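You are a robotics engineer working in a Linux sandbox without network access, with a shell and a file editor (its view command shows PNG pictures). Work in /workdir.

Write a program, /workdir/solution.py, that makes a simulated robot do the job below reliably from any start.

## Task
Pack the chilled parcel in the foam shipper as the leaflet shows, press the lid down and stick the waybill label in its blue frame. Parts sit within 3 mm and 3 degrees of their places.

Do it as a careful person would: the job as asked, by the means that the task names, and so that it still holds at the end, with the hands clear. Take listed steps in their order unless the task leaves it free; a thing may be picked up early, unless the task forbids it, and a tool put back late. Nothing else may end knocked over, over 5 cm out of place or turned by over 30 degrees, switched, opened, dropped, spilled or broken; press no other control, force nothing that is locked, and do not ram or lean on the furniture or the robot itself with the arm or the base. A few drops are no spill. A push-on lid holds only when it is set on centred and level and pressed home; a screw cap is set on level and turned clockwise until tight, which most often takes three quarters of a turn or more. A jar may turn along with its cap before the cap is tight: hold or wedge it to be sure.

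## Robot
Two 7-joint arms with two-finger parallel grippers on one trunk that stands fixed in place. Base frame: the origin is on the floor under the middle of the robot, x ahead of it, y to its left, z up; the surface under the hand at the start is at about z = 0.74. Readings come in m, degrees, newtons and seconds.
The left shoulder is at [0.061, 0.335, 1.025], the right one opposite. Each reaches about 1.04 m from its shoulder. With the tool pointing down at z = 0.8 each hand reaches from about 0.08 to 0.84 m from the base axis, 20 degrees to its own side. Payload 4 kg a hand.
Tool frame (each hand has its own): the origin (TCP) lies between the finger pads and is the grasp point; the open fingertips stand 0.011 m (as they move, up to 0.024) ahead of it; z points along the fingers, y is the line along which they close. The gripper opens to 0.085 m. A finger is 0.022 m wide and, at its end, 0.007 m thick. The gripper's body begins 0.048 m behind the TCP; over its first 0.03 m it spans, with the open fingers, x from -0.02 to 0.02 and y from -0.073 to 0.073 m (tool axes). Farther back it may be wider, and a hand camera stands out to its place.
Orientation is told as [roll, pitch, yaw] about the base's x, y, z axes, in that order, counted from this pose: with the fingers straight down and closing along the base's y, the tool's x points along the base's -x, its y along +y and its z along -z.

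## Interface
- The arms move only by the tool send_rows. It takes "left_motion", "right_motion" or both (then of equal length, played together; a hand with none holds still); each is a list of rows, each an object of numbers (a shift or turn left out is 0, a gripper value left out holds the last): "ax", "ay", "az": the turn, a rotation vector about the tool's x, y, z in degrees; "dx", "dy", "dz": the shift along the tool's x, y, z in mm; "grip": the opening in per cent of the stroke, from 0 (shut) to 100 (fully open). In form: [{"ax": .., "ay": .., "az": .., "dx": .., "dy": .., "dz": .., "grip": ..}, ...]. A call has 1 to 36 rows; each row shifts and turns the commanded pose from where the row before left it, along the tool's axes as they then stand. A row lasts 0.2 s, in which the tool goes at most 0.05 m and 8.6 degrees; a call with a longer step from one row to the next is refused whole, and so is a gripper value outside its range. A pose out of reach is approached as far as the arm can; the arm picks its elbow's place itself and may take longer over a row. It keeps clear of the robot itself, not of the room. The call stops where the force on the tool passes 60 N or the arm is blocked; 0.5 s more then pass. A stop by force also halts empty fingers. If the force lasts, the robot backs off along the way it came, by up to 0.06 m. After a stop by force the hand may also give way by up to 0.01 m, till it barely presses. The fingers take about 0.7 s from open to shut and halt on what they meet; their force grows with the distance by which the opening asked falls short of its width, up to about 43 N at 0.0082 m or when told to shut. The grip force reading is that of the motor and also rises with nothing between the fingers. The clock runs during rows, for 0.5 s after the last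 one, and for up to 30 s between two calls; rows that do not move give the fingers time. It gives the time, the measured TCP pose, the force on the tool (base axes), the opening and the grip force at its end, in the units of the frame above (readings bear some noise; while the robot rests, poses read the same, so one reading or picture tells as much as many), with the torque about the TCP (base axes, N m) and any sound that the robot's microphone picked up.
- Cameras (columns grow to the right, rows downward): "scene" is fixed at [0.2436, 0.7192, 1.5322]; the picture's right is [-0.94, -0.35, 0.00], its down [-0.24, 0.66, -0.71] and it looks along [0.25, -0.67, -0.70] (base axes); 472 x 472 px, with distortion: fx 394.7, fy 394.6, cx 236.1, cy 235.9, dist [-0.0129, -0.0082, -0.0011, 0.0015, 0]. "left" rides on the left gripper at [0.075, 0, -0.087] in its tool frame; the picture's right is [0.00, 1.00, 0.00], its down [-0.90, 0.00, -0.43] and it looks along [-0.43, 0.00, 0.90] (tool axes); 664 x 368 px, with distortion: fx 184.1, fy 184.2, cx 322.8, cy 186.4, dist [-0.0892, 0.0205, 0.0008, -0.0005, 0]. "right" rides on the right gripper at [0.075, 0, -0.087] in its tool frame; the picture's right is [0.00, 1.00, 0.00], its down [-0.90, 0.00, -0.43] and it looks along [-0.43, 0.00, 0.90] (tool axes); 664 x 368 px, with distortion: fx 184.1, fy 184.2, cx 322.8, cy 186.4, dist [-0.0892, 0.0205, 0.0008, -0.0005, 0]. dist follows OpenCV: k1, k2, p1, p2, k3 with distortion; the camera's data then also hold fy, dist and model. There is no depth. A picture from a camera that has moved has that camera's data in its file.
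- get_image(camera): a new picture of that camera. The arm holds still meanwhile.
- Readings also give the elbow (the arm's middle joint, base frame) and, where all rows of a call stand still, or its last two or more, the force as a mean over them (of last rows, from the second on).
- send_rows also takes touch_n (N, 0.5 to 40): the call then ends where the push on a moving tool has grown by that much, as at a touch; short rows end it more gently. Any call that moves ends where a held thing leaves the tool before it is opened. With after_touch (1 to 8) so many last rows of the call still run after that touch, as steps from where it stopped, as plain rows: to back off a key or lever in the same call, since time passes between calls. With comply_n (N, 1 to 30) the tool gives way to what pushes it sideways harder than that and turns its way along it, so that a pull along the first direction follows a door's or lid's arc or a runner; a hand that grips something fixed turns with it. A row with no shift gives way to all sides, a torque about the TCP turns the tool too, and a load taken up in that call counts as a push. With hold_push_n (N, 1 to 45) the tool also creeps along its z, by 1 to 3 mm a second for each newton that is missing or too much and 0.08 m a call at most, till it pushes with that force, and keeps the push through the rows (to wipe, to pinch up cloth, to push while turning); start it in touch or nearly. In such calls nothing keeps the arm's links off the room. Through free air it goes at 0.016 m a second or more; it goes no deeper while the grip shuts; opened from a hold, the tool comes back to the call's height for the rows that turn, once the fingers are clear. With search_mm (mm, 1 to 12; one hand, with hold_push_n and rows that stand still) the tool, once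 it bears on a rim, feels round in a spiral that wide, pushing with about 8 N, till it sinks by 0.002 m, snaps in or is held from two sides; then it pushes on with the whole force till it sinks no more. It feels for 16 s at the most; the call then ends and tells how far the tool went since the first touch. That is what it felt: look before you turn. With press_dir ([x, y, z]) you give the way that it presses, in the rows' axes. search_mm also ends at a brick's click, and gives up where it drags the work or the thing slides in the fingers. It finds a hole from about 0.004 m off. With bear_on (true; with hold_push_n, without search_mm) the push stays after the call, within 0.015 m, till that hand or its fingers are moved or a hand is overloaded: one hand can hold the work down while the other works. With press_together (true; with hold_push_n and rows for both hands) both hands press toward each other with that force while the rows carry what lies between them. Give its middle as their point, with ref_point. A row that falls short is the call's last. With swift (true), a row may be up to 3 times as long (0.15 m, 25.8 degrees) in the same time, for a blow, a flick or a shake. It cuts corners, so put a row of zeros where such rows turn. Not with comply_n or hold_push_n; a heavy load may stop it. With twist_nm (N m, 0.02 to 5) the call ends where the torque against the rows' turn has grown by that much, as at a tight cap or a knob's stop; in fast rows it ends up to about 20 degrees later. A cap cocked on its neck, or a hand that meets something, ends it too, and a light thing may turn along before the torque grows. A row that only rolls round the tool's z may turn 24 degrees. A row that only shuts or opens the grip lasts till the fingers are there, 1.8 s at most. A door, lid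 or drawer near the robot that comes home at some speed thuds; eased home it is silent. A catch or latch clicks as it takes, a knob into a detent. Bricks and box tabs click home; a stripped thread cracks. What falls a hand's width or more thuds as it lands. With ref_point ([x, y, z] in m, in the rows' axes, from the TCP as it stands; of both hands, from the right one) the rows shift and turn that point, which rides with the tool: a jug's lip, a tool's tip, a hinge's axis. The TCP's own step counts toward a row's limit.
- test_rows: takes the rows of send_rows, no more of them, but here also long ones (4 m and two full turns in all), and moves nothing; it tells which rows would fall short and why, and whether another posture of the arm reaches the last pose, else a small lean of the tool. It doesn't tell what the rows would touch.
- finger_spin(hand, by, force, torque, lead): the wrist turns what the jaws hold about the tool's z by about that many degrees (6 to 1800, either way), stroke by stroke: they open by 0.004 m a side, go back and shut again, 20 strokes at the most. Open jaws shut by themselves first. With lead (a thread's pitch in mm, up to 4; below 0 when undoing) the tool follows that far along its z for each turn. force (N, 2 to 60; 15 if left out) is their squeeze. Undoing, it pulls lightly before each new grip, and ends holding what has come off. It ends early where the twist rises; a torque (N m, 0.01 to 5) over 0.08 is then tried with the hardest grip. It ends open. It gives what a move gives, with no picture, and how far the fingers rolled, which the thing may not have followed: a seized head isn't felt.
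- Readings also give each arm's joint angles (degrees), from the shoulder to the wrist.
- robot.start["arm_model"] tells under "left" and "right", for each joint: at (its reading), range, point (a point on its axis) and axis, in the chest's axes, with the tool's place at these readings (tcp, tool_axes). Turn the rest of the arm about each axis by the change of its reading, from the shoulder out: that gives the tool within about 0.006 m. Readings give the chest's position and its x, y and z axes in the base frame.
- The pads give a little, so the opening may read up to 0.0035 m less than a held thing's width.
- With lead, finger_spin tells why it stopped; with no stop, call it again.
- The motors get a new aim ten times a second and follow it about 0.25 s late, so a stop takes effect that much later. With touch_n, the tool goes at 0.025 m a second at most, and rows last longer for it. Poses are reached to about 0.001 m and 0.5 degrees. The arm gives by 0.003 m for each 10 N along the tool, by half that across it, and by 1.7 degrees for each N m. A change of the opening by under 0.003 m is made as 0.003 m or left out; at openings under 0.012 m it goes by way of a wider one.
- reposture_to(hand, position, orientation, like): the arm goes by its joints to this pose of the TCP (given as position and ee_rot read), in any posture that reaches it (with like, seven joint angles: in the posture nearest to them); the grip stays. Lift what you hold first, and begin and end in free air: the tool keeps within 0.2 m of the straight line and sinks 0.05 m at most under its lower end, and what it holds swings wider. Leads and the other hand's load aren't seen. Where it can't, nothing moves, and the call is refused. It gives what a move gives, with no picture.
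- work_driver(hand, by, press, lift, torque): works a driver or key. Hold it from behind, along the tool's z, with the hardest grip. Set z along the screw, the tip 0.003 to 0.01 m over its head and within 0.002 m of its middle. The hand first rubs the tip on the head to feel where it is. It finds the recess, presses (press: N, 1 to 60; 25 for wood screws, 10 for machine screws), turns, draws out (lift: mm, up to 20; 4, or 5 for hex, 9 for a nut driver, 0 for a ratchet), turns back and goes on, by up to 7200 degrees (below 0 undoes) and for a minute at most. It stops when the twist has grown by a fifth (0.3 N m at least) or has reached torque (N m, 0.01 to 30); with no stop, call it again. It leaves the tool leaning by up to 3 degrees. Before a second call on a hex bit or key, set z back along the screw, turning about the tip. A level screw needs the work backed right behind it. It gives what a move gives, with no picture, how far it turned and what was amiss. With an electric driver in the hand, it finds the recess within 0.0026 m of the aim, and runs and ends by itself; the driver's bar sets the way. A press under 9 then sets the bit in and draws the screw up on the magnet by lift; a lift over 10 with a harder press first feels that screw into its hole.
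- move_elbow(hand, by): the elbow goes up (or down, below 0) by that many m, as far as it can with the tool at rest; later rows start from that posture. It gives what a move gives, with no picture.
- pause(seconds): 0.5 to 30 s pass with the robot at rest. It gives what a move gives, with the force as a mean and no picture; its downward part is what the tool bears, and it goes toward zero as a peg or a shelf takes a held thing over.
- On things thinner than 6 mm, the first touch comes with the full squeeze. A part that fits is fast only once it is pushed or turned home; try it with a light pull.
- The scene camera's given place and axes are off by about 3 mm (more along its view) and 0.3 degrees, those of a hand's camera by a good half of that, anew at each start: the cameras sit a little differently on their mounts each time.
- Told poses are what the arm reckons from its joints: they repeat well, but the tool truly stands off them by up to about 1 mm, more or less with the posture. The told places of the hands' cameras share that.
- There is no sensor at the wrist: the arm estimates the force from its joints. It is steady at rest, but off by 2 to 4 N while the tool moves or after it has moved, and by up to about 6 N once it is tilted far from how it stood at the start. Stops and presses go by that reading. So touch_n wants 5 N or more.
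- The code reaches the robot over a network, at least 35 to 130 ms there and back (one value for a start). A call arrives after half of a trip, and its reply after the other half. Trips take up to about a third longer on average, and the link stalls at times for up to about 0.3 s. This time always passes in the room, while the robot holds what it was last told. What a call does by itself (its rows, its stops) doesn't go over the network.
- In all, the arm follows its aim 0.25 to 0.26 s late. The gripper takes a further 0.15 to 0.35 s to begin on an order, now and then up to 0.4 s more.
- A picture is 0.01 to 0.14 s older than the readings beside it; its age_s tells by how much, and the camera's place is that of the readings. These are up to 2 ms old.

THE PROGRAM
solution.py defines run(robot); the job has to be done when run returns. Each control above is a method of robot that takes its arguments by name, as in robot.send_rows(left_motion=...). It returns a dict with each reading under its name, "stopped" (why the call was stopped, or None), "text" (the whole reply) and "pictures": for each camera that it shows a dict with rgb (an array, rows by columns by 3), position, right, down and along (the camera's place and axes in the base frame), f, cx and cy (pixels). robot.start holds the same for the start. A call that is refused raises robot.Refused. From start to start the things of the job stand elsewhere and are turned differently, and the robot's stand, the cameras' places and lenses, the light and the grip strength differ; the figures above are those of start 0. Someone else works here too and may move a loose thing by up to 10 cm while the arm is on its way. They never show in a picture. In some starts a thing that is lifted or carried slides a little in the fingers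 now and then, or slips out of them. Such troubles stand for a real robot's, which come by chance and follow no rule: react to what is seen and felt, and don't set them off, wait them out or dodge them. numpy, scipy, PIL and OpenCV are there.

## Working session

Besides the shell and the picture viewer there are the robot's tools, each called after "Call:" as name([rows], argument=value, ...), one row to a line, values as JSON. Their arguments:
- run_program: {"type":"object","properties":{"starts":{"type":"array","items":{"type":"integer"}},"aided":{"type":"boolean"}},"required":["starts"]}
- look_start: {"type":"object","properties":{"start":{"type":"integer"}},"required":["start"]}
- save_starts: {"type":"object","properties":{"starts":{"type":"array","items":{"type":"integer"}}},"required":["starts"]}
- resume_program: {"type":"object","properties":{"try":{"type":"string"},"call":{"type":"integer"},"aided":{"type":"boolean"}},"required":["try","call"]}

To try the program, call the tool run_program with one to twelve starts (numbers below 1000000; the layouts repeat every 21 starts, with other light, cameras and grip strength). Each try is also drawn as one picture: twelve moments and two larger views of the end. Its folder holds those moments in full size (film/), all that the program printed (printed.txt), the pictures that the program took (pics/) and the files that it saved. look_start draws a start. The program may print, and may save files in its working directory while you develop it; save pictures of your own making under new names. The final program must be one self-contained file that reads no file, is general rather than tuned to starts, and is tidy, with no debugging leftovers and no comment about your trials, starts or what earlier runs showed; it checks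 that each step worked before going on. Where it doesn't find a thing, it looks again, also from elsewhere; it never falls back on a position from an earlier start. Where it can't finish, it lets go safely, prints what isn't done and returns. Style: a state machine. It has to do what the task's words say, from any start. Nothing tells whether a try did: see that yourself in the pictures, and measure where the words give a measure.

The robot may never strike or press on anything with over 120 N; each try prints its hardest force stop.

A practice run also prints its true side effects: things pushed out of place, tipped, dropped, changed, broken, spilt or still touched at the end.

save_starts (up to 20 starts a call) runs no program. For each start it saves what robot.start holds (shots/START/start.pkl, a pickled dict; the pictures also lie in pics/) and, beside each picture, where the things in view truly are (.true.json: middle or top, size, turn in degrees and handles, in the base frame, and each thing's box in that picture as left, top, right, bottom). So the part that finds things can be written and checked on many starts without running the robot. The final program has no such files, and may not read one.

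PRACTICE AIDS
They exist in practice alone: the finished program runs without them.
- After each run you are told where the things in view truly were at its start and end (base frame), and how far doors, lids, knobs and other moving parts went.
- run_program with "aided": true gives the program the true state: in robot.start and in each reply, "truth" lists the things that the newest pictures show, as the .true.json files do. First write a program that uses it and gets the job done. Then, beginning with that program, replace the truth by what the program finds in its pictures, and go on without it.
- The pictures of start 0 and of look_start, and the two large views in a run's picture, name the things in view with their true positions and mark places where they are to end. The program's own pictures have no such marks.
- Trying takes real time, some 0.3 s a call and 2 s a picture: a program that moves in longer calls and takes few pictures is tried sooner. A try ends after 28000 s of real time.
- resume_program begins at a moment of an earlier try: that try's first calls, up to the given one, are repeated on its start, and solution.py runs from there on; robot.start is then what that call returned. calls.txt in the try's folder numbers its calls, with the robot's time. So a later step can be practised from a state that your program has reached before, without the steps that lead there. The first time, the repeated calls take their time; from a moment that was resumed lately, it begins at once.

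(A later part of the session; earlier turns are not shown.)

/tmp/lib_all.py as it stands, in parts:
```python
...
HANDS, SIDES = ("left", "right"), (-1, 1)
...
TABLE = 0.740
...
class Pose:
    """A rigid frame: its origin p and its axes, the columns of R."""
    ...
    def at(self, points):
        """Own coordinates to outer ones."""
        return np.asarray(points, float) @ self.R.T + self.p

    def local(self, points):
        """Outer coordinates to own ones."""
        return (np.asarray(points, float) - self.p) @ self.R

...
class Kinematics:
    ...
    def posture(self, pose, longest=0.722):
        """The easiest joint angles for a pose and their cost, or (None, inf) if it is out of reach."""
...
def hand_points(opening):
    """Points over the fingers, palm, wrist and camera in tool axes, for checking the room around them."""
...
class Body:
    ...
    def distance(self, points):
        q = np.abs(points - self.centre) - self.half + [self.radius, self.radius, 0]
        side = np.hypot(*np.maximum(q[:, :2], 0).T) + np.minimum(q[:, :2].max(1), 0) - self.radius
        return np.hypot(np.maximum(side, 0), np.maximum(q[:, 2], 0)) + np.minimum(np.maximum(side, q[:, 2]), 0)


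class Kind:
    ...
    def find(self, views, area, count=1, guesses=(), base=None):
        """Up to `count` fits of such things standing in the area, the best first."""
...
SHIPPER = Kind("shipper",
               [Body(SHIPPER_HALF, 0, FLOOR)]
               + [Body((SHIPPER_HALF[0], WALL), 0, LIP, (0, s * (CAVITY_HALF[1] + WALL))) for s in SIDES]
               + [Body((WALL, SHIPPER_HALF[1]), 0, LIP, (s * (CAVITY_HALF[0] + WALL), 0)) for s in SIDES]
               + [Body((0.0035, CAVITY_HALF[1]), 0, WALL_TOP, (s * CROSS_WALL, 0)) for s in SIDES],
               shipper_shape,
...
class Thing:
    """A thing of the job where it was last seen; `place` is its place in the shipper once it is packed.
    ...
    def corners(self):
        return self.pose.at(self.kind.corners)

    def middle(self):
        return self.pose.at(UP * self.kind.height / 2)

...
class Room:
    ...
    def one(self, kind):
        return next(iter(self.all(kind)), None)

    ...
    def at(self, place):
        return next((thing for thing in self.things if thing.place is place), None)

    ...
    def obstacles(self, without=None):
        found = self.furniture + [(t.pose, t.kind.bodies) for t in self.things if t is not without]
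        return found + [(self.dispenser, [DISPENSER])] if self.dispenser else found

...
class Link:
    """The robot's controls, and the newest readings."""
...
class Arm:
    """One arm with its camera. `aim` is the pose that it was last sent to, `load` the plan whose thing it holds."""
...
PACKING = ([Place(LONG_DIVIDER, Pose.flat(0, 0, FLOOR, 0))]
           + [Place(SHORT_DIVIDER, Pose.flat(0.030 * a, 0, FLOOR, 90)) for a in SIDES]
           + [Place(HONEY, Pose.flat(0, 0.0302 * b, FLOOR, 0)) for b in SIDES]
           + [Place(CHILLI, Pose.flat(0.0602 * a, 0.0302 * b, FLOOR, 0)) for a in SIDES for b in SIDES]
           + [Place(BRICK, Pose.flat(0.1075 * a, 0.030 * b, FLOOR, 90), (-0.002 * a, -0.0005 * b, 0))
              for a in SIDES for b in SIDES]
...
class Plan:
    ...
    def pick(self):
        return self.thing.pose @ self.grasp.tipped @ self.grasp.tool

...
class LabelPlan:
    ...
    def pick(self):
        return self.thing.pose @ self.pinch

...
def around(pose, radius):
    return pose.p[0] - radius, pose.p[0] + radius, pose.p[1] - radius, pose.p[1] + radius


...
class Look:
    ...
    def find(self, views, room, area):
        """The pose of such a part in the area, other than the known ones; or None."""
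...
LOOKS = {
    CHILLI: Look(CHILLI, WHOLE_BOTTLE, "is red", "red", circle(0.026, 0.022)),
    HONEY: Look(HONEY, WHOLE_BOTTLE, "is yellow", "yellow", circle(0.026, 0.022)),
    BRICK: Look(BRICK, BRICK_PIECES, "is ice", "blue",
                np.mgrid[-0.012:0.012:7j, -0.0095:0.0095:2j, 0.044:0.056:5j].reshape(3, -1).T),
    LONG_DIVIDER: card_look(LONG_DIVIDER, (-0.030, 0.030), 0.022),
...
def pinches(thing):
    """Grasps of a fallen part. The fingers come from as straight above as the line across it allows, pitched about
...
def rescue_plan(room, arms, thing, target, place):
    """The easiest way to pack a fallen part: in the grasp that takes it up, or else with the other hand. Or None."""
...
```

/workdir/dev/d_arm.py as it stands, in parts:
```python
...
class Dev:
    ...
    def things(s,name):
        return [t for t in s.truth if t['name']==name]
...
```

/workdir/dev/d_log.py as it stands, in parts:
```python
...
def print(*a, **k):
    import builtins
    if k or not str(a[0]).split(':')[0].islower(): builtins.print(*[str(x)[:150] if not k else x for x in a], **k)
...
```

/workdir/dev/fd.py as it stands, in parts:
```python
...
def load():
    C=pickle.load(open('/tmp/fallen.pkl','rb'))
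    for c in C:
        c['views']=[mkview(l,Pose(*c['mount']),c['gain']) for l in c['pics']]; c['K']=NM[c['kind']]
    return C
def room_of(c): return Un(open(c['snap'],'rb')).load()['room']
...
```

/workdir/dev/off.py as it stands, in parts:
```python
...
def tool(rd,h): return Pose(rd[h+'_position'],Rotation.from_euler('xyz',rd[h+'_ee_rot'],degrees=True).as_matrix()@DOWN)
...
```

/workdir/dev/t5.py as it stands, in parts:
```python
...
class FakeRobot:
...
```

```bash
cd /workdir && cat src/p30_view.py src/p40_kinds.py; cat dev/fd.py dev/t28.py dev/t5.py dev/x27.py dev/ed.py
```

```text
# ---------------------------------------------------------------- pictures

def ramp(value, low, high):
    return np.clip((value - low) / (high - low), 0, 1)


def excess(a, b):
    return (a - b) / (a + b + 8)


# Picture planes in which edges are looked for, and masks that tell how much a pixel is of a colour.
PLANES = {
    "light": lambda r, g, b: 0.45 * r + 0.4 * g + 0.15 * b,
    "red": lambda r, g, b: r - g,
    "yellow": lambda r, g, b: g - b,
    "blue": lambda r, g, b: b - r,
    "brown": lambda r, g, b: r - b,
    "card": lambda r, g, b: 50 * PLANES["is brown"](r, g, b),
    "is white": lambda r, g, b: ramp(np.minimum(r, b), 105, 140),
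    "is paper": lambda r, g, b: ramp(cv2.dilate(np.minimum(r, b), np.ones((2, 2))), 125, 175),
    "is cream": lambda r, g, b: ramp(excess(r, b), -0.02, 0.0) * ramp(g, 80, 100),
    "is red": lambda r, g, b: ramp(excess(r, g), 0.2, 0.3),
    "is yellow": lambda r, g, b: ramp(excess(np.minimum(r, g), b), 0.3, 0.42),
    "is blue": lambda r, g, b: ramp(excess(b, r), 0.21, 0.3),
    "is ice": lambda r, g, b: np.maximum(PLANES["is blue"](r, g, b), ramp(b - r, 45, 65)),
    "is card": lambda r, g, b: PLANES["is brown"](r, g, b) * ramp(excess(g, b), 0.10, 0.16),
    "is ink": lambda r, g, b: ramp(b - r - cv2.medianBlur(b - r, 5), 2, 14),
    "is brown": lambda r, g, b: (ramp(excess(r, b), 0.06, 0.14) * ramp(excess(r, g), 0.03, 0.07)
                                 * ramp(excess(r, g), 0.32, 0.24) * ramp(excess(g, b), 0.48, 0.38)),
}
TABLE_COLOUR = np.array([91.0, 108.0, 120.0])


class View:
    """One picture with its camera. `mount` corrects the camera's told place, in the camera's own axes;
    `gain` evens out its colours; `clear` marks the pixels that show the room."""

    def __init__(self, picture, mount=None, gain=1.0):
        self.rgb = (np.asarray(picture["rgb"]) * gain).astype(np.float32)
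        axes = np.column_stack([picture["right"], picture["down"], picture["along"]])
        self.told = Pose(picture["position"], Rotation.from_matrix(axes).as_matrix())
        self.camera = self.told @ (mount or Pose())
        self.focal = np.array([picture["f"], picture.get("fy", picture["f"])])
        self.centre = np.array([picture["cx"], picture["cy"]])
        self.dist = np.asarray(picture.get("dist", np.zeros(5)), float)
        self.clear = np.zeros(self.rgb.shape[:2], np.float32)
        self.clear[2:-2, 2:-2] = 1
        self.planes = {}

    def pixels(self, q):
        """Pixels of points in the camera's axes; those behind it land far outside the picture."""
        ahead = q[..., 2] > 0.01
        xy = np.clip(q[..., :2] / np.where(ahead, q[..., 2], 1.0)[..., None], -5, 5)
        x, y = xy[..., 0], xy[..., 1]
        k1, k2, p1, p2, k3 = self.dist
        r = x * x + y * y
        g = 1 + r * (k1 + r * (k2 + r * k3))
        bent = np.stack([x * g + 2 * p1 * x * y + p2 * (r + 2 * x * x),
                         y * g + 2 * p2 * x * y + p1 * (r + 2 * y * y)], -1)
        return np.where((ahead & (r < 6))[..., None], bent * self.focal + self.centre, -1000.0)

    def project(self, points):
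        return self.pixels(self.camera.local(points))

    def hide(self, points, margin=3):
        """Marks the picture of the convex body round these points as not clear."""
        share = np.linspace(0, 1, 4)[:, None, None, None]
        uv = self.project((points[:, None] * share + points[None] * (1 - share)).reshape(-1, 3))
        uv = uv[uv[:, 0] > -999]
        if len(uv) > 2:
            hull = cv2.convexHull(np.round(uv).astype(np.int32))
            cv2.fillConvexPoly(self.clear, hull, 0)
            cv2.polylines(self.clear, [hull], True, 0, 2 * margin)

    def without(self, bodies):
        """This view with several bodies hidden."""
        view = copy.copy(self)
        view.clear = self.clear.copy()
        for points in bodies:
            view.hide(points, 1)
        return view

    def hide_fingers(self, tool, opening):
        sections = finger_sections(opening)
        for a, b in zip(sections, sections[1:]):
            for side in (1, -1):
                self.hide(tool.at(np.vstack([a, b]) * [1, side, 1]))
        self.hide(tool.at(box_corners((-0.02, 0.02), (-0.02, 0.02), (-0.085, -0.050))))

    def hide_hand(self, tool, opening):
        """Marks the picture of the other hand as not clear."""
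        self.hide_fingers(tool, opening)
        points = hand_points(FULL_OPENING)
        self.hide(tool.at(points[points[:, 2] < -0.07]))

    def plane(self, name):
        if name not in self.planes:
            self.planes[name] = np.ascontiguousarray(PLANES[name](*cv2.split(self.rgb)), np.float32)
        return self.planes[name]

    @staticmethod
    def sample(image, uv):
        uv = np.asarray(uv, np.float32)
        if uv.ndim == 3:
            return cv2.remap(image, uv, None, cv2.INTER_LINEAR)
        return cv2.remap(image, uv[None], None, cv2.INTER_LINEAR)[0]

    def sees(self, points):
        return self.sample(self.clear, self.project(points)) > 0.99

    def table_colours(self):
        """The colours of the pixels that look like the bare table."""
        x, y = np.meshgrid(np.arange(0.28, 0.8, 0.012), np.arange(-0.5, 0.45, 0.012))
        points = np.column_stack([x.ravel(), y.ravel(), np.full(x.size, TABLE)])
        colours = self.sample(self.rgb, self.project(points))[self.sees(points)]
        blueness = excess(colours[:, 2], colours[:, 0])
        return colours[(blueness > 0.03) & (blueness < 0.26) & (colours[:, 1] > 1.05 * colours[:, 0])]


# ---------------------------------------------------------------- the things of the job

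def slab(half, bottom, top):
    return box_corners((-half[0], half[0]), (-half[1], half[1]), (bottom, top))


def facing(edges, eye, least):
    """Keeps the edges from whose dark side the eye looks, by at least the slope `least`."""
    rays = eye - edges.points
    return edges.only(-(rays * edges.bright).sum(1) > least * rays[:, 2])


class Body:
    """An upright box in a thing's axes, with its upright edges rounded by `radius`."""

    def __init__(self, half, bottom, top, centre=(0, 0), radius=0.0):
        self.centre = np.array([*centre, (bottom + top) / 2])
        self.half, self.radius = np.array([*half, (top - bottom) / 2]), radius
        if radius:
            self.corners = np.vstack([circle(radius, bottom, 12), circle(radius, top, 12)])
        else:
            self.corners = slab(half, bottom, top) + [*centre, 0]

    def distance(self, points):
        q = np.abs(points - self.centre) - self.half + [self.radius, self.radius, 0]
        side = np.hypot(*np.maximum(q[:, :2], 0).T) + np.minimum(q[:, :2].max(1), 0) - self.radius
        return np.hypot(np.maximum(side, 0), np.maximum(q[:, 2], 0)) + np.minimum(np.maximum(side, q[:, 2]), 0)


class Kind:
    """What a kind of thing measures and looks like. `shape(eye)` gives the edges to fit, `layers` the cuts
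    to search with, `period` the turn after which it looks the same (None: any)."""

    def __init__(self, name, bodies, shape, layers=(), period=180, base=TABLE):
        self.name, self.bodies, self.shape = name, bodies, shape
        self.layers, self.period, self.base = layers, period, base
        self.corners = np.vstack([body.corners for body in bodies])
        self.size = np.hypot(*self.corners[:, :2].T).max()
        self.height = self.corners[:, 2].max()

    def top_shape(self, eye):
        """The edges that still show once the thing is packed."""
        return [edges.only(edges.points[:, 2] > 0.033) for edges in self.shape(eye)]

    def outline(self, eye):
        """The edges of a divider that hangs free."""
        return [silhouette("card", [self.corners], eye)]

    def spot(self, views, area, count, base=None):
        """Rough poses of such things in the area, each with a score."""
        large = self.size > 0.05
        yaws = np.arange(0, self.period, 4 if large else 10) if self.period else [0.0]
        return search(self.layers, yaws, views, area, base or self.base, 0.004 if large else 0.003, count)

    def find(self, views, area, count=1, guesses=(), base=None):
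        """Up to `count` fits of such things standing in the area, the best first."""
        fits = [(Fit(self.shape, pose, views, reaches=(8, 4, 2, 2)), 0.6) for pose in guesses]
        for pose, score in self.spot(views, area, count + 3, base):
            # A single picture places a thing poorly along the line of sight.
            sight = unit((pose.p - views[0].camera.p) * [1, 1, 0])
            fits += [(Fit(self.shape, pose.moved(sight * shift), views, reaches=(8, 4, 2, 2)), score)
                     for shift in ((0, -0.012, 0.012) if len(views) == 1 else (0,))]
        found = []
        for fit, _ in sorted(fits, key=lambda pair: -pair[0].share - pair[1]):
            if fit.good(0.45) and all(np.linalg.norm(fit.pose.p - other.pose.p) > 0.025 for other in found):
                found.append(fit)
        return found[:count]


SHIPPER_OUTSIDE = rectangle("light", SHIPPER_HALF, LEDGE)
SHIPPER_INSIDE = rectangle("light", CAVITY_HALF, LIP, bright_inside=False)
LABEL_EDGES = rectangle("light", LABEL_HALF, 0.0, pitch=0.004)
RACK_EDGES = rectangle("brown", RACK_HALF, RACK_TOP)
BOTTLE_PIECES = [np.vstack([circle(0.0175, 0.078), circle(0.0175, 0.058)]),
                 np.vstack([circle(0.017, 0.058), circle(0.026, 0.045), circle(0.026, 0.034)])]
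BRICK_PIECES = [np.vstack([slab((0.0272, 0.0093), 0.0025, 0.0655), slab((0.0247, 0.0068), 0, 0.068)])]


def shipper_shape(eye):
    return [facing(SHIPPER_OUTSIDE, eye, -1.0), facing(SHIPPER_INSIDE, eye, 0.15)]


def rack_shape(eye):
    return [facing(RACK_EDGES, eye, -0.3)]


def bottle_kind(name, colour):
    bodies = [Body((r, r), bottom, top, radius=r)
              for r, bottom, top in ((0.026, 0, 0.047), (0.0215, 0.047, 0.053), (0.0175, 0.053, 0.078))]
    layers = [Layer("is " + colour, z, (r, r), r) for z, r in ((0.077, 0.0175), (0.042, 0.026))]
    return Kind(name, bodies, lambda eye: [silhouette(colour, BOTTLE_PIECES, eye)], layers, None)


def divider_kind(name, length):
    half = (length / 2, 0.0015)
    top = rectangle("brown", half, 0.044, pitch=0.004, trim=0.001)
    return Kind(name, [Body(half, 0, 0.044)], lambda eye: [top])


def frame_lines(z, width=1.0, pitch=0.006):
    """The outer and inner edges of the lid's blue frame."""
    return [rectangle("blue", np.add(FRAME_HALF, side * FRAME_LINE / 2) * (1, width), z, side > 0, pitch, 0.007) for side in SIDES]


def lid_kind(width):
    """The lid, squeezed to this share of its width."""
    half, frame, handle = (np.multiply(half, (1, width)) for half in (SHIPPER_HALF, FRAME_HALF, HANDLE_HALF))
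    edges = [rectangle("light", half, LID_TOP)] + frame_lines(LID_TOP, width)
    bodies = [Body(half, 0, LID_TOP)] + [Body(handle, LID_TOP, HANDLE_TOP, (s * HANDLE_AT, 0)) for s in SIDES]
    return Kind("lid", bodies, lambda eye: edges,
                [Layer("is white", LID_TOP, half, shows=(-0.03, -0.002)),
                 Layer("is ink", LID_TOP, frame, shows=(-0.002, 0.002), lacks=(0.006, 0.012))])


WALL = 0.0175 / 2
SHIPPER = Kind("shipper",
               [Body(SHIPPER_HALF, 0, FLOOR)]
               + [Body((SHIPPER_HALF[0], WALL), 0, LIP, (0, s * (CAVITY_HALF[1] + WALL))) for s in SIDES]
               + [Body((WALL, SHIPPER_HALF[1]), 0, LIP, (s * (CAVITY_HALF[0] + WALL), 0)) for s in SIDES]
               + [Body((0.0035, CAVITY_HALF[1]), 0, WALL_TOP, (s * CROSS_WALL, 0)) for s in SIDES],
               shipper_shape,
               [Layer("is white", LEDGE, SHIPPER_HALF, shows=(-0.015, -0.002)),
                Layer("is white", LIP, CAVITY_HALF, shows=(0.001, 0.008), lacks=(-0.010, -0.002))])
LID, SQUEEZED_LID = lid_kind(1.0), lid_kind(0.6)
LABEL = Kind("waybill label", [Body(LABEL_HALF, 0, 0.0005)], lambda eye: [LABEL_EDGES],
             [Layer("is paper", 0.0, LABEL_HALF, shows=(-0.012, -0.001))], base=TABLE + LABEL_LEVEL)
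RACK = Kind("divider rack",
            [Body((RACK_HALF[0], 0.046), 0, RACK_TOP, (0, 0.012))]
            + [Body((half, 0.0012), 0, 0.016, (0, slot + s * 0.004))
               for half, slot in zip((0.093, 0.063, 0.063), RACK_SLOTS) for s in SIDES],
            rack_shape, [Layer("is brown", RACK_TOP, RACK_HALF, shows=(-0.03, -0.002))])
CHILLI = bottle_kind("chilli sauce bottle", "red")
HONEY = bottle_kind("honey bottle", "yellow")
BRICK = Kind("ice brick", [Body((0.0275, 0.0095), 0, 0.068)],
             lambda eye: [silhouette("blue", BRICK_PIECES, eye, 0.002)],
             [Layer("is blue", z, (0.0275, 0.0095)) for z in (0.066, 0.035, 0.003)])
LONG_DIVIDER = divider_kind("long divider", 0.179)
SHORT_DIVIDER = divider_kind("short divider", 0.118)
# fallen data set
from off import *
import re
NM={'long divider':LONG_DIVIDER,'short divider':SHORT_DIVIDER,'chilli sauce bottle':CHILLI,'honey bottle':HONEY,'ice brick':BRICK}
def cases(pat='061'):
    out=[]
    for d in sorted(glob.glob('/workdir/runs/%s*'%pat),key=lambda d:int(d.split('start')[1])):
        log=open(d+'/log.txt').read(); P=load_pics(d); earlier=[]
        for f,m in zip(sorted(glob.glob(d+'/snap/*_data.pkl')),re.finditer(r'DATA (.*) (\[.*\])',log)):
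            n=int(os.path.basename(f)[:4]); S=Un(open(f,'rb')).load(); name=m.group(1); kind=NM[name]
            ns=[k for k in sorted(P) if k>n and P[k][0]=='data '+name][:3]
            if len(ns)<3 or ns[-1]-n>20: continue
            T={}
            for k in ns:
                for t in P[k][4]:
                    if t['name']==name: T[tuple(np.round(t['centre'],2))]=t
            known=[t.pose.at([0,0,kind.height/2]) for t in S['room'].all(kind)]+[np.array(t['centre']) for t in earlier if t['name']==name]
            cand=[t for t in T.values() if all(np.linalg.norm(t['centre']-k)>0.012 for k in known)]
            spot=np.array(eval(m.group(2))); t=min(cand,key=lambda t:np.linalg.norm(t['centre']-spot),default=None)
            arm=[a for a in S['arms'] if a.hand==P[ns[0]][1]][0]
            out.append(dict(run=os.path.basename(d),n=n,kind=name,spot=spot,true=t,pics=[P[k] for k in ns],snap=f,mount=(arm.mount.p,arm.mount.R),gain=arm.gain,earlier=list(earlier)))
            if t: earlier.append(t)
    return out
def load():
    C=pickle.load(open('/tmp/fallen.pkl','rb'))
    for c in C:
        c['views']=[mkview(l,Pose(*c['mount']),c['gain']) for l in c['pics']]; c['K']=NM[c['kind']]
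    return C
def room_of(c): return Un(open(c['snap'],'rb')).load()['room']
def crops(c,centre,items=(),W=110,sc=2,plane=None):
    ims=[]
    for v in c['views']:
        u=v.project(np.array(centre)); src=np.clip(v.rgb,0,255).astype(np.uint8)[...,::-1].copy()
        if plane is not None: src=cv2.cvtColor((255*np.clip(plane(v),0,1)).astype(np.uint8),cv2.COLOR_GRAY2BGR)
        u=np.clip(np.round(u),[0,0],[663,367]); im=cv2.resize(cv2.getRectSubPix(src,(W+1,W+1),tuple(map(float,u))),None,fx=sc,fy=sc,interpolation=cv2.INTER_CUBIC)
        for pts,col in items:
            for q in v.project(pts(v) if callable(pts) else pts): cv2.circle(im,tuple(int(x) for x in (q-u+W/2+0.5)*sc),1,col,-1)
        ims.append(im)
    im=np.hstack(ims); cv2.putText(im,'%s #%d %s'%(c['run'][4:],c['n'],c['true'] and c['true']['tilt']),(3,12),0,0.45,(0,255,255)); return im
def sheet(ims,name,cols=3):
    while len(ims)%cols: ims.append(np.zeros_like(ims[0]))
    cv2.imwrite('/workdir/v/%s.png'%name,np.vstack([np.hstack(ims[i:i+cols]) for i in range(0,len(ims),cols)]))
if __name__=='__main__':
    C=cases(); pickle.dump(C,open('/tmp/fallen.pkl','wb'))
    C=load()
    for i,c in enumerate(C): t=c['true']; print(i,c['run'][4:],c['n'],c['kind'][:5],t and (np.round((t['centre']-c['spot'])[:2]*1000).tolist(),t['tilt'],t['foot_top_z']))
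    sheet([crops(c,c['true']['centre'] if c['true'] else c['spot'],W=160,sc=1.3) for c in C if 'div' in c['kind']],'a')
from fd import *
import lib_all
C=load(); sel=sys.argv[1]; ims=[]
if len(sys.argv)>2: lib_all.GRAVITY,lib_all.SOFT=map(float,sys.argv[2:4])
for i,c in enumerate(C):
    if sel=='div' and 'div' not in c['kind'] or sel=='rest' and ('div' in c['kind'] or c['true']['tilt']<5) or sel not in('div','rest') and str(i) not in sel.split(','): continue
    if any(e['name'][-7:]==c['kind'][-7:] and np.linalg.norm(np.array(e['centre'])-c['spot'])<0.25 for e in c['earlier']): continue
    room=room_of(c); K=c['K']; t=c['true']; t0=time.time()
    pose,sc=LOOKS[K].find(c['views'],room,around(Pose(c['spot']),0.35 if i==7 else 0.18))
    if pose is None: print(i,'none'); continue
    e=(pose.at([0,0,K.height/2])-t['centre'])*1000
    print(i,c['kind'][:5],'%.2f'%sc,e.round(1),'tilt %.0f/%d'%(pose.tilt,t['tilt']),'yaw %.0f'%wrap(pose.yaw-tpose(t).yaw,180) if 'div' in c['kind'] else 'n %.0f'%np.degrees(np.arccos(abs(pose.R[2,1]))),'%.1fs'%(time.time()-t0))
    L=LOOKS[K]; pieces=WHOLE_BOTTLE if K.period is None else [K.corners]
    ims.append(crops(c,t['centre'],[(lambda v:pose.at(silhouette('card',pieces,pose.local(v.camera.p),0.005).points),(255,0,255)),(pose.at(L.marks[::3]+L.middle),(0,255,0))],W=160 if 'div' in c['kind'] else 100,sc=1.3 if 'div' in c['kind'] else 2))
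sheet(ims,'a')
from off import *
class FakeRobot:
    Refused=Exception
    def __init__(s,n): s.start=pickle.load(open(f'/workdir/shots/{n}/start.pkl','rb'))
def true_room(s):
    room=Room(); tr=start_truth(s)
    for t in tr:
        k=dict(KINDS,**{'long divider':LONG_DIVIDER,'short divider':SHORT_DIVIDER}).get(t['name'])
        if k:
            p=tpose(t)
            if k is LABEL:
                if p.R[0,0]<0: p=p@Pose.flat(0,0,0,180)
                room.dispenser=p
            if not k.period: p=Pose(p.p)
            room.things.append(Thing(k,p))
        if k is LONG_DIVIDER: room.things.append(Thing(RACK,Pose.flat(p.p[0]-0.026,p.p[1],TABLE,90)))
    return room
if __name__=='__main__':
  for s in range(20):
    link=Link(FakeRobot(s)); arms=[Arm(link,h) for h in HANDS]; room=true_room(s); sh=room.one(SHIPPER); o=[]; t0=time.time()
    for place in PACKING:
        cands=sorted([t for t in room.all(place.kind) if not t.place],key=lambda t:np.linalg.norm(t.pose.p-sh.pose.p))
        if not cands: o.append('?'); continue
        for t in cands:
            plan=best_plan(room,arms,t,GRASPS[t.kind],sh.pose@place.pose,place)
            if plan: break
        if plan:
            g=plan.grasp; pitch=np.degrees(np.arcsin(g.tool.R[2,0]))
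            o.append('%s%s%d%s:%.0f'%(place.kind.name[0],plan.arm.hand[0].upper(),round(pitch),'/%d'%round(g.tipped.tilt) if g.tipped.tilt>1 else '',plan.cost))
            arms.sort(key=lambda a:a is not plan.arm)
        else: t=cands[0]; o.append(place.kind.name[0]+'XXX')
        t.pose=sh.pose@place.pose; t.place=place
    print(s,'%.1fs'%(time.time()-t0),' '.join(o))
# data collection: drop one thing of each colour, and look round it
import random
ARMED = []
def DROP(job, spy, rows):
    if spy.state == 'carry' and ARMED and len(rows) > 5:
        ARMED.pop()
        return random.choice([2, 3, 3, 4, 4, random.randrange(3, len(rows))])
def HOOK(job, spy):
    random.seed(int(abs(job.link.readings['left_position'][1]) * 1e5 + abs(job.link.readings['right_position'][0]) * 1e7))
    st = job.survey
    while st.__name__ != 'choose': st = st()
    room = job.room
    first_divider = random.choice([0, 0, 1])
    for place in (PACKING[first_divider], PACKING[9], PACKING[3], PACKING[5], PACKING[1], PACKING[11]):
        try:
            loose = room.loose(place.kind); random.shuffle(loose)
            if place.kind is SHORT_DIVIDER: loose.sort(key=lambda t: t.pose.p[0])
            target = room.one(SHIPPER).pose @ place.pose
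            job.plan = next(filter(None, (best_plan(room, job.arms, t, GRASPS[t.kind], target, place) for t in loose)), None)
            if not job.plan: continue
            thing = job.plan.thing
            st = job.approach; ARMED[:] = [1]
            try:
                while st.__name__ in ('approach', 'take', 'carry'): st = st()
                continue
            except Setback:
                if ARMED: 
                    job.plan.arm.lift(0.05); continue
            arm = job.plan.arm; arm.load = None
            spot = arm.pose.p * [1, 1, 0] + (TABLE + 0.02) * UP
            room.things.remove(thing); job.plan = None
            dlog('DATA', thing.kind.name, spot.round(3).tolist()); snapshot(job, 'data', spy.n); spy.state = 'data ' + thing.kind.name
            job.look_round(spot); tr(spy, NAMES[thing.kind])
        except Setback as e:
            dlog('skipped', e)
def sub(p,*pairs):
    p='/workdir/'+p; s=open(p).read()
    for a,b in pairs:
        assert s.count(a)==1,(p,a[:60],s.count(a))
        s=s.replace(a,b)
    open(p,'w').write(s)
def cut(p,a,b,new):
    p='/workdir/'+p; s=open(p).read(); i=s.index(a); j=s.index(b,i) if b else len(s)
    open(p,'w').write(s[:i]+new+s[j:])
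```

```bash
cd /workdir/dev && cat off.py | head -60; cat > t29.py <<'EOF'
from fd import *
from t5 import FakeRobot
import sys
C=load(); sel=sys.argv[1]
link=Link(FakeRobot(0)); arms=[Arm(link,h) for h in HANDS]
cache={}
if os.path.exists('/tmp/found.pkl'): cache=pickle.load(open('/tmp/found.pkl','rb'))
def desc(g): 
    return 'w%d z%s c%.0f'%(g.width*1000,np.round(g.tool.R[:,2],1).tolist(),g.cost)
for i,c in enumerate(C):
    if sel=='div' and 'div' not in c['kind'] or sel=='rest' and ('div' in c['kind'] or c['true']['tilt']<5) or sel not in('div','rest') and str(i) not in sel.split(','): continue
    if any(e['name'][-7:]==c['kind'][-7:] and np.linalg.norm(np.array(e['centre'])-c['spot'])<0.25 for e in c['earlier']): continue
    room=room_of(c); K=c['K']; t=c['true']
    for th in room.things: th.fallen=False
    if i not in cache:
        pose=LOOKS[K].find(c['views'],room,around(Pose(c['spot']),0.35 if i==7 else 0.18)); cache[i]=pose and (pose.p,pose.R); pickle.dump(cache,open('/tmp/found.pkl','wb'))
    if not cache[i]: print(i,'none'); continue
    pose=Pose(*cache[i]); thing=Thing(K,pose); thing.fallen=True; room.things.append(thing)
    k=[j for j,p in enumerate(PACKING) if p.kind is K][0]; sh=room.one(SHIPPER).pose
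    for p in PACKING[:k]:
        loose=[x for x in room.loose(p.kind)]
        th=loose[0] if loose else Thing(p.kind,Pose())
        if not loose: room.things.append(th)
        th.pose,th.place=sh@p.pose,p
    t0=time.time(); plan=rescue_plan(room,arms,thing,sh@PACKING[k].pose,PACKING[k])
    print(i,c['kind'][:5],'tilt %.0f'%pose.tilt,'z %.0f'%(1000*(thing.middle()[2]-TABLE)),np.round(thing.middle()[:2],2),'%.1fs'%(time.time()-t0),plan and (plan.arm.hand,desc(plan.grasp),'tilt %.0f'%(180-plan.pick().tilt),round(plan.cost),plan.sequel and (desc(plan.sequel.grasp),round(plan.sequel.cost))),flush=True)
EOF
(timeout 550 python3 t29.py div > /tmp/a.txt 2>&1 &) ; sleep 1; timeout 550 python3 t29.py 100 ; sleep 200; cat /tmp/a.txt
```

```text
import glob,pickle,time,sys,os,json
_src=''.join(open(f).read() for f in sorted(glob.glob('/workdir/src/p*.py')))
open('/tmp/lib_all.py','w').write(_src)
sys.path.insert(0,'/tmp')
from lib_all import *
np.set_printoptions(precision=4,suppress=True,linewidth=160)
DOWN=np.diag([-1.0,1.0,-1.0])
def tool(rd,h): return Pose(rd[h+'_position'],Rotation.from_euler('xyz',rd[h+'_ee_rot'],degrees=True).as_matrix()@DOWN)
def mkview(l,mount=None,gain=1.0):
    v=View(l[2],mount,gain)
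    if l[1]!='scene': v.hide_fingers(tool(l[3],l[1]),l[3][l[1]+'_gripper_width'])
    return v
def gain_of(ls):
    c=np.vstack([mkview(l).table_colours() for l in ls])
    return TABLE_COLOUR/np.median(c,0)
def tpose(t):
    yaw=t['yaw']+(90 if t['name'] in('ice brick','waybill label') else 0)
    return Pose.flat(t['centre'][0],t['centre'][1],t['foot_top_z'][0],yaw)
def start_truth(s):
    out=[]
    for c in ('scene','left','right'):
        for t in json.load(open(f'/workdir/shots/{s%21}/pics/000_{c}.true.json'))['things']:
            if not any(o['name']==t['name'] and o['centre']==t['centre'] for o in out): out.append(t)
    return out
def overlay(v,items,sc=2):
    im=cv2.resize(np.clip(v.rgb,0,255).astype(np.uint8)[...,::-1].copy(),None,fx=sc,fy=sc,interpolation=cv2.INTER_CUBIC)
    m=cv2.resize(v.clear,None,fx=sc,fy=sc,interpolation=cv2.INTER_NEAREST)<0.5
    im[m]=(im[m]*0.7+np.array([0,60,0])).astype(np.uint8)
    for shape,pose in items:
        for e in shape(pose.local(v.camera.p)):
            if len(e.points):
                for u in v.project(pose.at(e.points)):
                    cv2.circle(im,(int((u[0]+.5)*sc),int((u[1]+.5)*sc)),1,(255,0,255),-1)
    return im
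KINDS={'foam shipper':SHIPPER,'foam lid':LID,'waybill label':LABEL,'chilli sauce bottle':CHILLI,'honey bottle':HONEY,'ice brick':BRICK}
def load_pics(run):
    run=glob.glob('/workdir/runs/'+run+'*')[0] if not run.startswith('/') else run
    out={}
    with open(run+'/pics.pkl','rb') as f:
        while True:
            try: l=pickle.load(f); out[l[5]]=l
            except EOFError: break
    return out
class Un(pickle.Unpickler):
    def persistent_load(s,p): return [k for k in (SHIPPER,LID,LABEL,RACK,CHILLI,HONEY,BRICK,LONG_DIVIDER,SHORT_DIVIDER) if k.name==p[1]][0] if p[0]=='kind' else PACKING[p[1]] if p[0]=='place' else LABEL_PLACE if p[0]=='labelplace' else None
    def find_class(s,m,n): return globals()[n] if n in globals() and isinstance(globals()[n],type) else super().find_class(m,n)
def load_snap(run,n=10**9):
    run=glob.glob('/workdir/runs/'+run+'*')[0] if not run.startswith('/') else run
    fs=[f for f in sorted(glob.glob(run+'/snap/*.pkl'))]
    if not fs: return {'arms':[]}
    f=([f for f in fs if int(os.path.basename(f)[:4])<=n] or fs[:1])[-1]
    return Un(open(f,'rb')).load()
def runview(run,n,P=None):
    P=P or load_pics(run); l=P[n]; S=load_snap(run,n)
    a=[a for a in S['arms'] if a.hand==l[1]]
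    return (mkview(l,a[0].mount,a[0].gain) if a else mkview(l)),l,S
0 long  tilt 19 z 24 [ 0.73 -0.07] 2.0s ('left', 'w3 z[-0.3, 0.0, -0.9] c7', 'tilt 21', 7, None)
6 long  tilt 118 z 14 [0.75 0.03] 3.6s None
12 long  tilt 24 z 35 [0.65 0.03] 3.6s None
18 long  tilt 75 z 20 [0.74 0.03] 5.9s ('left', 'w44 z[0.4, -0.9, -0.2] c8', 'tilt 20', 11, ('w3 z[0.0, 0.0, -1.0] c0', 0))
23 short tilt 3 z 33 [ 0.74 -0.12] 1.5s ('right', 'w3 z[0.0, 0.0, -1.0] c1', 'tilt 2', 1, None)
28 short tilt 0 z 22 [ 0.65 -0.13] 2.0s ('right', 'w3 z[0.0, 0.0, -1.0] c4', 'tilt 0', 4, None)
34 short tilt 99 z 15 [ 0.7  -0.17] 4.0s None
39 long  tilt 0 z 22 [ 0.76 -0.02] 1.7s ('left', 'w3 z[0.0, 0.0, -1.0] c6', 'tilt 14', 7, None)
43 short tilt 90 z 1 [ 0.57 -0.02] 3.9s None
45 long  tilt 77 z 19 [ 0.74 -0.07] 5.9s ('right', 'w44 z[0.3, 0.9, -0.2] c8', 'tilt 20', 11, ('w3 z[0.0, 0.0, -1.0] c0', 0))
51 long  tilt 24 z 27 [ 0.69 -0.06] 3.5s ('left', 'w3 z[-0.4, 0.0, -0.9] c13', 'tilt 20', 13, None)
55 long  tilt 33 z 37 [ 0.73 -0.07] 3.4s ('left', 'w3 z[0.1, 0.0, -1.0] c6', 'tilt 18', 6, None)
```

```bash
cd /workdir/dev && sed -i 's/    pose,sc=LOOKS\[K\].find(\(.*\))$/    pose=LOOKS[K].find(\1); sc=LOOKS[K].score/' t28.py && (timeout 550 python3 t29.py rest > /tmp/b.txt 2>&1 &) ; python3 t28.py 6,12,34,43,18,45; sleep 45; cat /tmp/b.txt
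```

```text
6 long  0.77 [-1.1 -0.2 -1.4] tilt 118/114 yaw -0 1.8s
12 long  0.61 [ 0.2  2.9 15.4] tilt 24/31 yaw -1 1.8s
18 long  0.72 [-0.1  1.  -2.3] tilt 75/73 yaw 0 1.8s
34 short 0.82 [ 1.4 -0.  -1.8] tilt 99/90 yaw 0 1.8s
43 short 0.53 [-0.8  1.3  0.5] tilt 90/90 yaw 2 1.8s
45 long  0.74 [-0.2  0.5 -3.6] tilt 77/74 yaw -0 1.7s
1 ice b tilt 90 z 9 [0.55 0.28] 3.3s ('left', 'w55 z[0.0, -0.9, -0.3] c3', 'tilt 20', 4, ('w19 z[0.0, 0.0, -1.0] c0', 9))
7 ice b tilt 90 z 9 [0.16 0.1 ] 3.3s ('right', 'w55 z[0.0, -0.8, 0.6] c6', 'tilt 40', 8, ('w19 z[0.0, 0.0, -1.0] c0', 9))
8 honey tilt 90 z 25 [0.65 0.  ] 1.1s ('left', 'w35 z[-0.5, 0.0, -0.9] c4', 'tilt 60', 5, None)
11 ice b tilt 90 z 9 [0.52 0.17] 3.3s ('left', 'w55 z[0.0, -1.0, -0.0] c2', 'tilt 0', 3, ('w19 z[0.0, 0.0, -1.0] c0', 9))
13 ice b tilt 90 z 9 [0.49 0.27] 0.1s None
24 ice b tilt 90 z 9 [0.44 0.2 ] 3.7s ('left', 'w55 z[0.0, -1.0, -0.0] c2', 'tilt 0', 3, ('w19 z[0.0, 0.0, -1.0] c0', 9))
25 honey tilt 90 z 25 [ 0.51 -0.16] 0.8s ('left', 'w35 z[-0.5, 0.0, -0.9] c4', 'tilt 60', 6, None)
27 ice b tilt 90 z 9 [0.84 0.23] 0.1s None
33 ice b tilt 90 z 9 [0.78 0.18] 3.3s ('left', 'w55 z[0.0, -0.9, -0.3] c4', 'tilt 20', 6, ('w19 z[0.0, 0.0, -1.0] c0', 9))
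35 ice b tilt 90 z 9 [ 0.3  -0.01] 3.3s ('left', 'w55 z[0.0, -1.0, 0.0] c2', 'tilt 0', 3, ('w19 z[0.2, 0.0, -1.0] c1', 11))
36 honey tilt 90 z 25 [ 0.43 -0.27] 6.0s ('right', 'w52 z[-1.0, 0.0, -0.0] c0', 'tilt 0', 0, ('w35 z[0.0, 0.0, -1.0] c0', 2))
38 ice b tilt 90 z 9 [0.63 0.25] 3.2s ('left', 'w55 z[0.0, -1.0, 0.0] c2', 'tilt 0', 3, ('w19 z[0.2, 0.0, -1.0] c1', 11))
44 ice b tilt 90 z 9 [0.63 0.11] 3.3s ('left', 'w55 z[0.0, -1.0, -0.0] c3', 'tilt 0', 4, ('w19 z[0.0, 0.0, -1.0] c0', 9))
```

View /workdir/v/a.png

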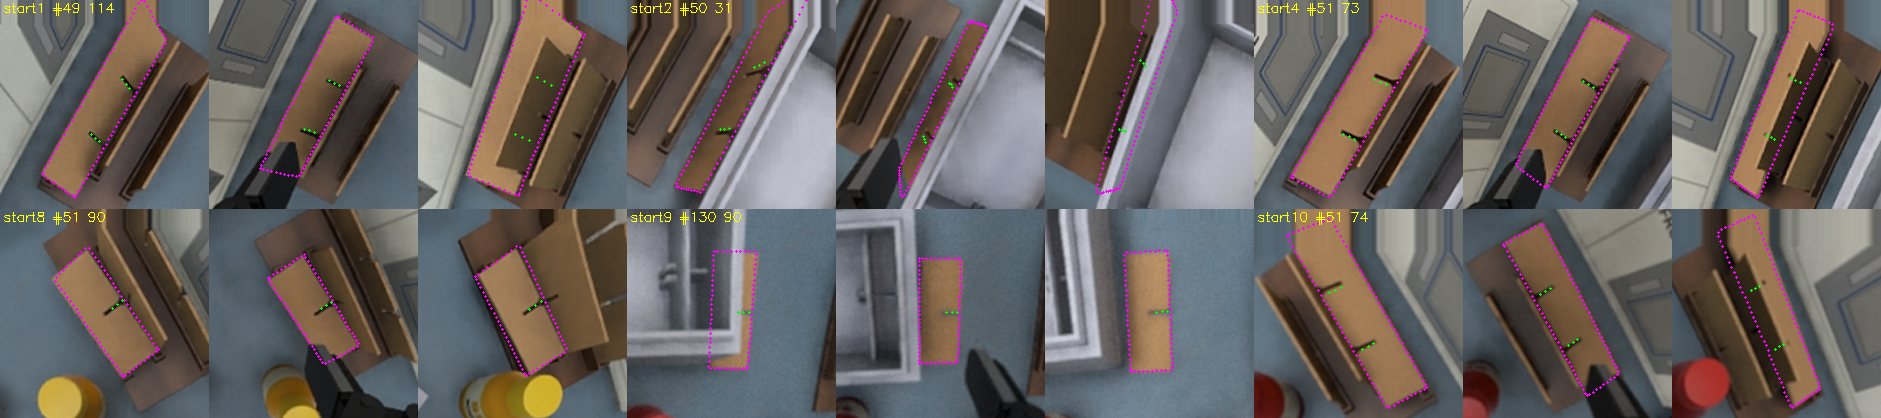

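```bash
cd /workdir/dev && cat /tmp/b.txt | tail -5; cat > t30.py <<'EOF'
from fd import *
from t5 import FakeRobot
import collections
C=load(); cache=pickle.load(open('/tmp/found.pkl','rb'))
link=Link(FakeRobot(0)); arms=[Arm(link,h) for h in HANDS]
def blockers(room,pts,thing):
    out=[]
    for k,(pose,bodies) in enumerate(room.obstacles(thing)):
        d=min(b.distance(pose.local(pts)).min() for b in bodies)
        name=[t.kind.name for t in room.things if t.pose is pose]
        out.append((d,name[0] if name else 'furn%d'%k))
    return sorted(out)
for i in map(int,sys.argv[1].split(',')):
    c=C[i]; room=room_of(c); K=c['K']; pose=Pose(*cache[i]); thing=Thing(K,pose); thing.fallen=True; room.things.append(thing)
    res=[]
    for g in pinches(thing):
        tool=pose@g.tipped@g.tool
        b=blockers(room,tool.at(hand_points(g.opening)),thing); b2=blockers(room,tool.at(hand_points(g.width)),thing)
        res.append((b[0][0],b[0][1],b2[0][0],b2[0][1],g.width,round(g.cost,1),round(180-tool.tilt),[round(a.kinematics.posture(tool,0.727)[1],1) for a in arms]))
    res.sort(key=lambda r:-r[0]); print(i,c['kind'],len(res), 'self',blockers(room,thing.corners(),thing)[:3])
    for r in res[:4]: print('   ',r)
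EOF
python3 t30.py 6,12,34,43,13,27; python3 t28.py 13,27
```

```text
36 honey tilt 90 z 25 [ 0.43 -0.27] 6.0s ('right', 'w52 z[-1.0, 0.0, -0.0] c0', 'tilt 0', 0, ('w35 z[0.0, 0.0, -1.0] c0', 2))
38 ice b tilt 90 z 9 [0.63 0.25] 3.2s ('left', 'w55 z[0.0, -1.0, 0.0] c2', 'tilt 0', 3, ('w19 z[0.2, 0.0, -1.0] c1', 11))
44 ice b tilt 90 z 9 [0.63 0.11] 3.3s ('left', 'w55 z[0.0, -1.0, -0.0] c3', 'tilt 0', 4, ('w19 z[0.0, 0.0, -1.0] c0', 9))
52 ice b tilt 90 z 27 [0.49 0.13] 0.2s None
56 ice b tilt 90 z 9 [0.74 0.34] 3.0s ('left', 'w55 z[0.0, -1.0, 0.0] c3', 'tilt 0', 9, ('w19 z[0.0, 0.0, -1.0] c0', 9))
6 long divider 2100 self [(np.float64(-0.0017964401673500286), 'divider rack'), (np.float64(0.0011041951137447659), 'furn0'), (np.float64(0.0306017605956933), 'short divider')]
    (np.float64(0.0003453373999330366), 'divider rack', np.float64(-0.0023404533306099484), 'divider rack', 0.044, np.float64(12.1), 2, [inf, inf])
    (np.float64(0.0003453373999330366), 'divider rack', np.float64(-0.0023404533306099484), 'divider rack', 0.044, np.float64(12.1), 2, [inf, inf])
    (np.float64(0.00013931475632456437), 'divider rack', np.float64(-0.0023404533306099484), 'divider rack', 0.044, np.float64(13.1), 20, [inf, 0.8])
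    (np.float64(0.00013931475632456437), 'divider rack', np.float64(-0.0023404533306099484), 'divider rack', 0.044, np.float64(13.1), 20, [inf, 0.9])
12 long divider 2100 self [(np.float64(0.0014831454887375903), 'shipper'), (np.float64(0.010030495951245888), 'furn0'), (np.float64(0.020032739046576986), 'divider rack')]
    (np.float64(-0.003764045605060641), 'shipper', np.float64(-0.008159660808033285), 'shipper', 0.044, np.float64(10.9), 40, [inf, inf])
    (np.float64(-0.003764045605060641), 'shipper', np.float64(-0.008159660808033285), 'shipper', 0.044, np.float64(10.9), 40, [inf, inf])
    (np.float64(-0.0040589288043145), 'shipper', np.float64(-0.008301148367269633), 'shipper', 0.044, np.float64(9.1), 40, [inf, inf])
    (np.float64(-0.0040589288043145), 'shipper', np.float64(-0.008301148367269633), 'shipper', 0.044, np.float64(9.1), 40, [inf, inf])
34 short divider 900 self [(np.float64(-0.0014211426183296243), 'short divider'), (np.float64(-0.0007864926850434664), 'divider rack'), (np.float64(0.00992216605629398), 'furn0')]
    (np.float64(0.0008276811600688265), 'honey bottle', np.float64(-0.001475958910015289), 'short divider', 0.044, np.float64(6.4), 5, [inf, 0.1])
    (np.float64(0.0008276811600688265), 'honey bottle', np.float64(-0.001475958910015289), 'short divider', 0.044, np.float64(6.4), 5, [inf, 0.3])
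    (np.float64(0.0008258198772976867), 'divider rack', np.float64(-0.001416394645486186), 'short divider', 0.044, np.float64(5.4), 5, [inf, 0.1])
    (np.float64(0.0008258198772976867), 'divider rack', np.float64(-0.001416394645486186), 'short divider', 0.044, np.float64(5.4), 5, [inf, 0.3])
43 short divider 900 self [(np.float64(5.551115123125783e-17), 'furn0'), (np.float64(0.007249027106921264), 'shipper'), (np.float64(0.0833300606994676), 'chilli sauce bottle')]
    (np.float64(-0.007082586954205772), 'furn0', np.float64(-0.01050000000000001), 'furn0', 0.044, np.float64(0.4), 0, [0.8, 0.0])
    (np.float64(-0.007082586954205772), 'furn0', np.float64(-0.01050000000000001), 'furn0', 0.044, np.float64(0.4), 0, [0.0, 0.6])
    (np.float64(-0.007288682178689776), 'furn0', np.float64(-0.01050000000000001), 'furn0', 0.044, np.float64(2.0), 20, [0.3, 0.0])
    (np.float64(-0.007288682178689776), 'furn0', np.float64(-0.01050000000000001), 'furn0', 0.044, np.float64(2.0), 20, [0.1, 0.9])
13 ice brick 60 self [(np.float64(-0.017844409111536175), 'lid'), (np.float64(5.551115123125783e-17), 'furn0'), (np.float64(0.07439100141677432), 'shipper')]
    (np.float64(-0.024752797387209254), 'lid', np.float64(-0.026499999999999965), 'lid', 0.055, np.float64(3.0), 0, [0.3, 2.2])
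    (np.float64(-0.024752797387209254), 'lid', np.float64(-0.026499999999999965), 'lid', 0.055, np.float64(3.0), 0, [0.3, inf])
    (np.float64(-0.024752797387209254), 'lid', np.float64(-0.026499999999999965), 'lid', 0.055, np.float64(3.0), 0, [0.0, 3.3])
    (np.float64(-0.024752797387209254), 'lid', np.float64(-0.026499999999999965), 'lid', 0.055, np.float64(3.0), 0, [0.0, inf])
27 ice brick 60 self [(np.float64(5.551115123125783e-17), 'furn0'), (np.float64(0.013883960006427429), 'lid'), (np.float64(0.024896008754084487), 'furn1')]
    (np.float64(0.012022797387209294), 'furn0', np.float64(0.007500000000000007), 'furn0', 0.055, np.float64(3.0), 0, [inf, inf])
    (np.float64(0.012022797387209294), 'furn0', np.float64(0.007500000000000007), 'furn0', 0.055, np.float64(3.0), 0, [inf, inf])
    (np.float64(0.011750039330070516), 'furn0', np.float64(0.007500000000000118), 'furn0', 0.055, np.float64(4.0), 20, [inf, inf])
    (np.float64(0.011750039330070516), 'furn0', np.float64(0.007500000000000118), 'furn0', 0.055, np.float64(4.0), 20, [inf, inf])
13 ice b 0.85 [-0.3  0.1  0.5] tilt 90/90 n 0 1.5s
27 ice b 0.79 [-0.2 -0.8  0.5] tilt 90/90 n 0 1.5s
```

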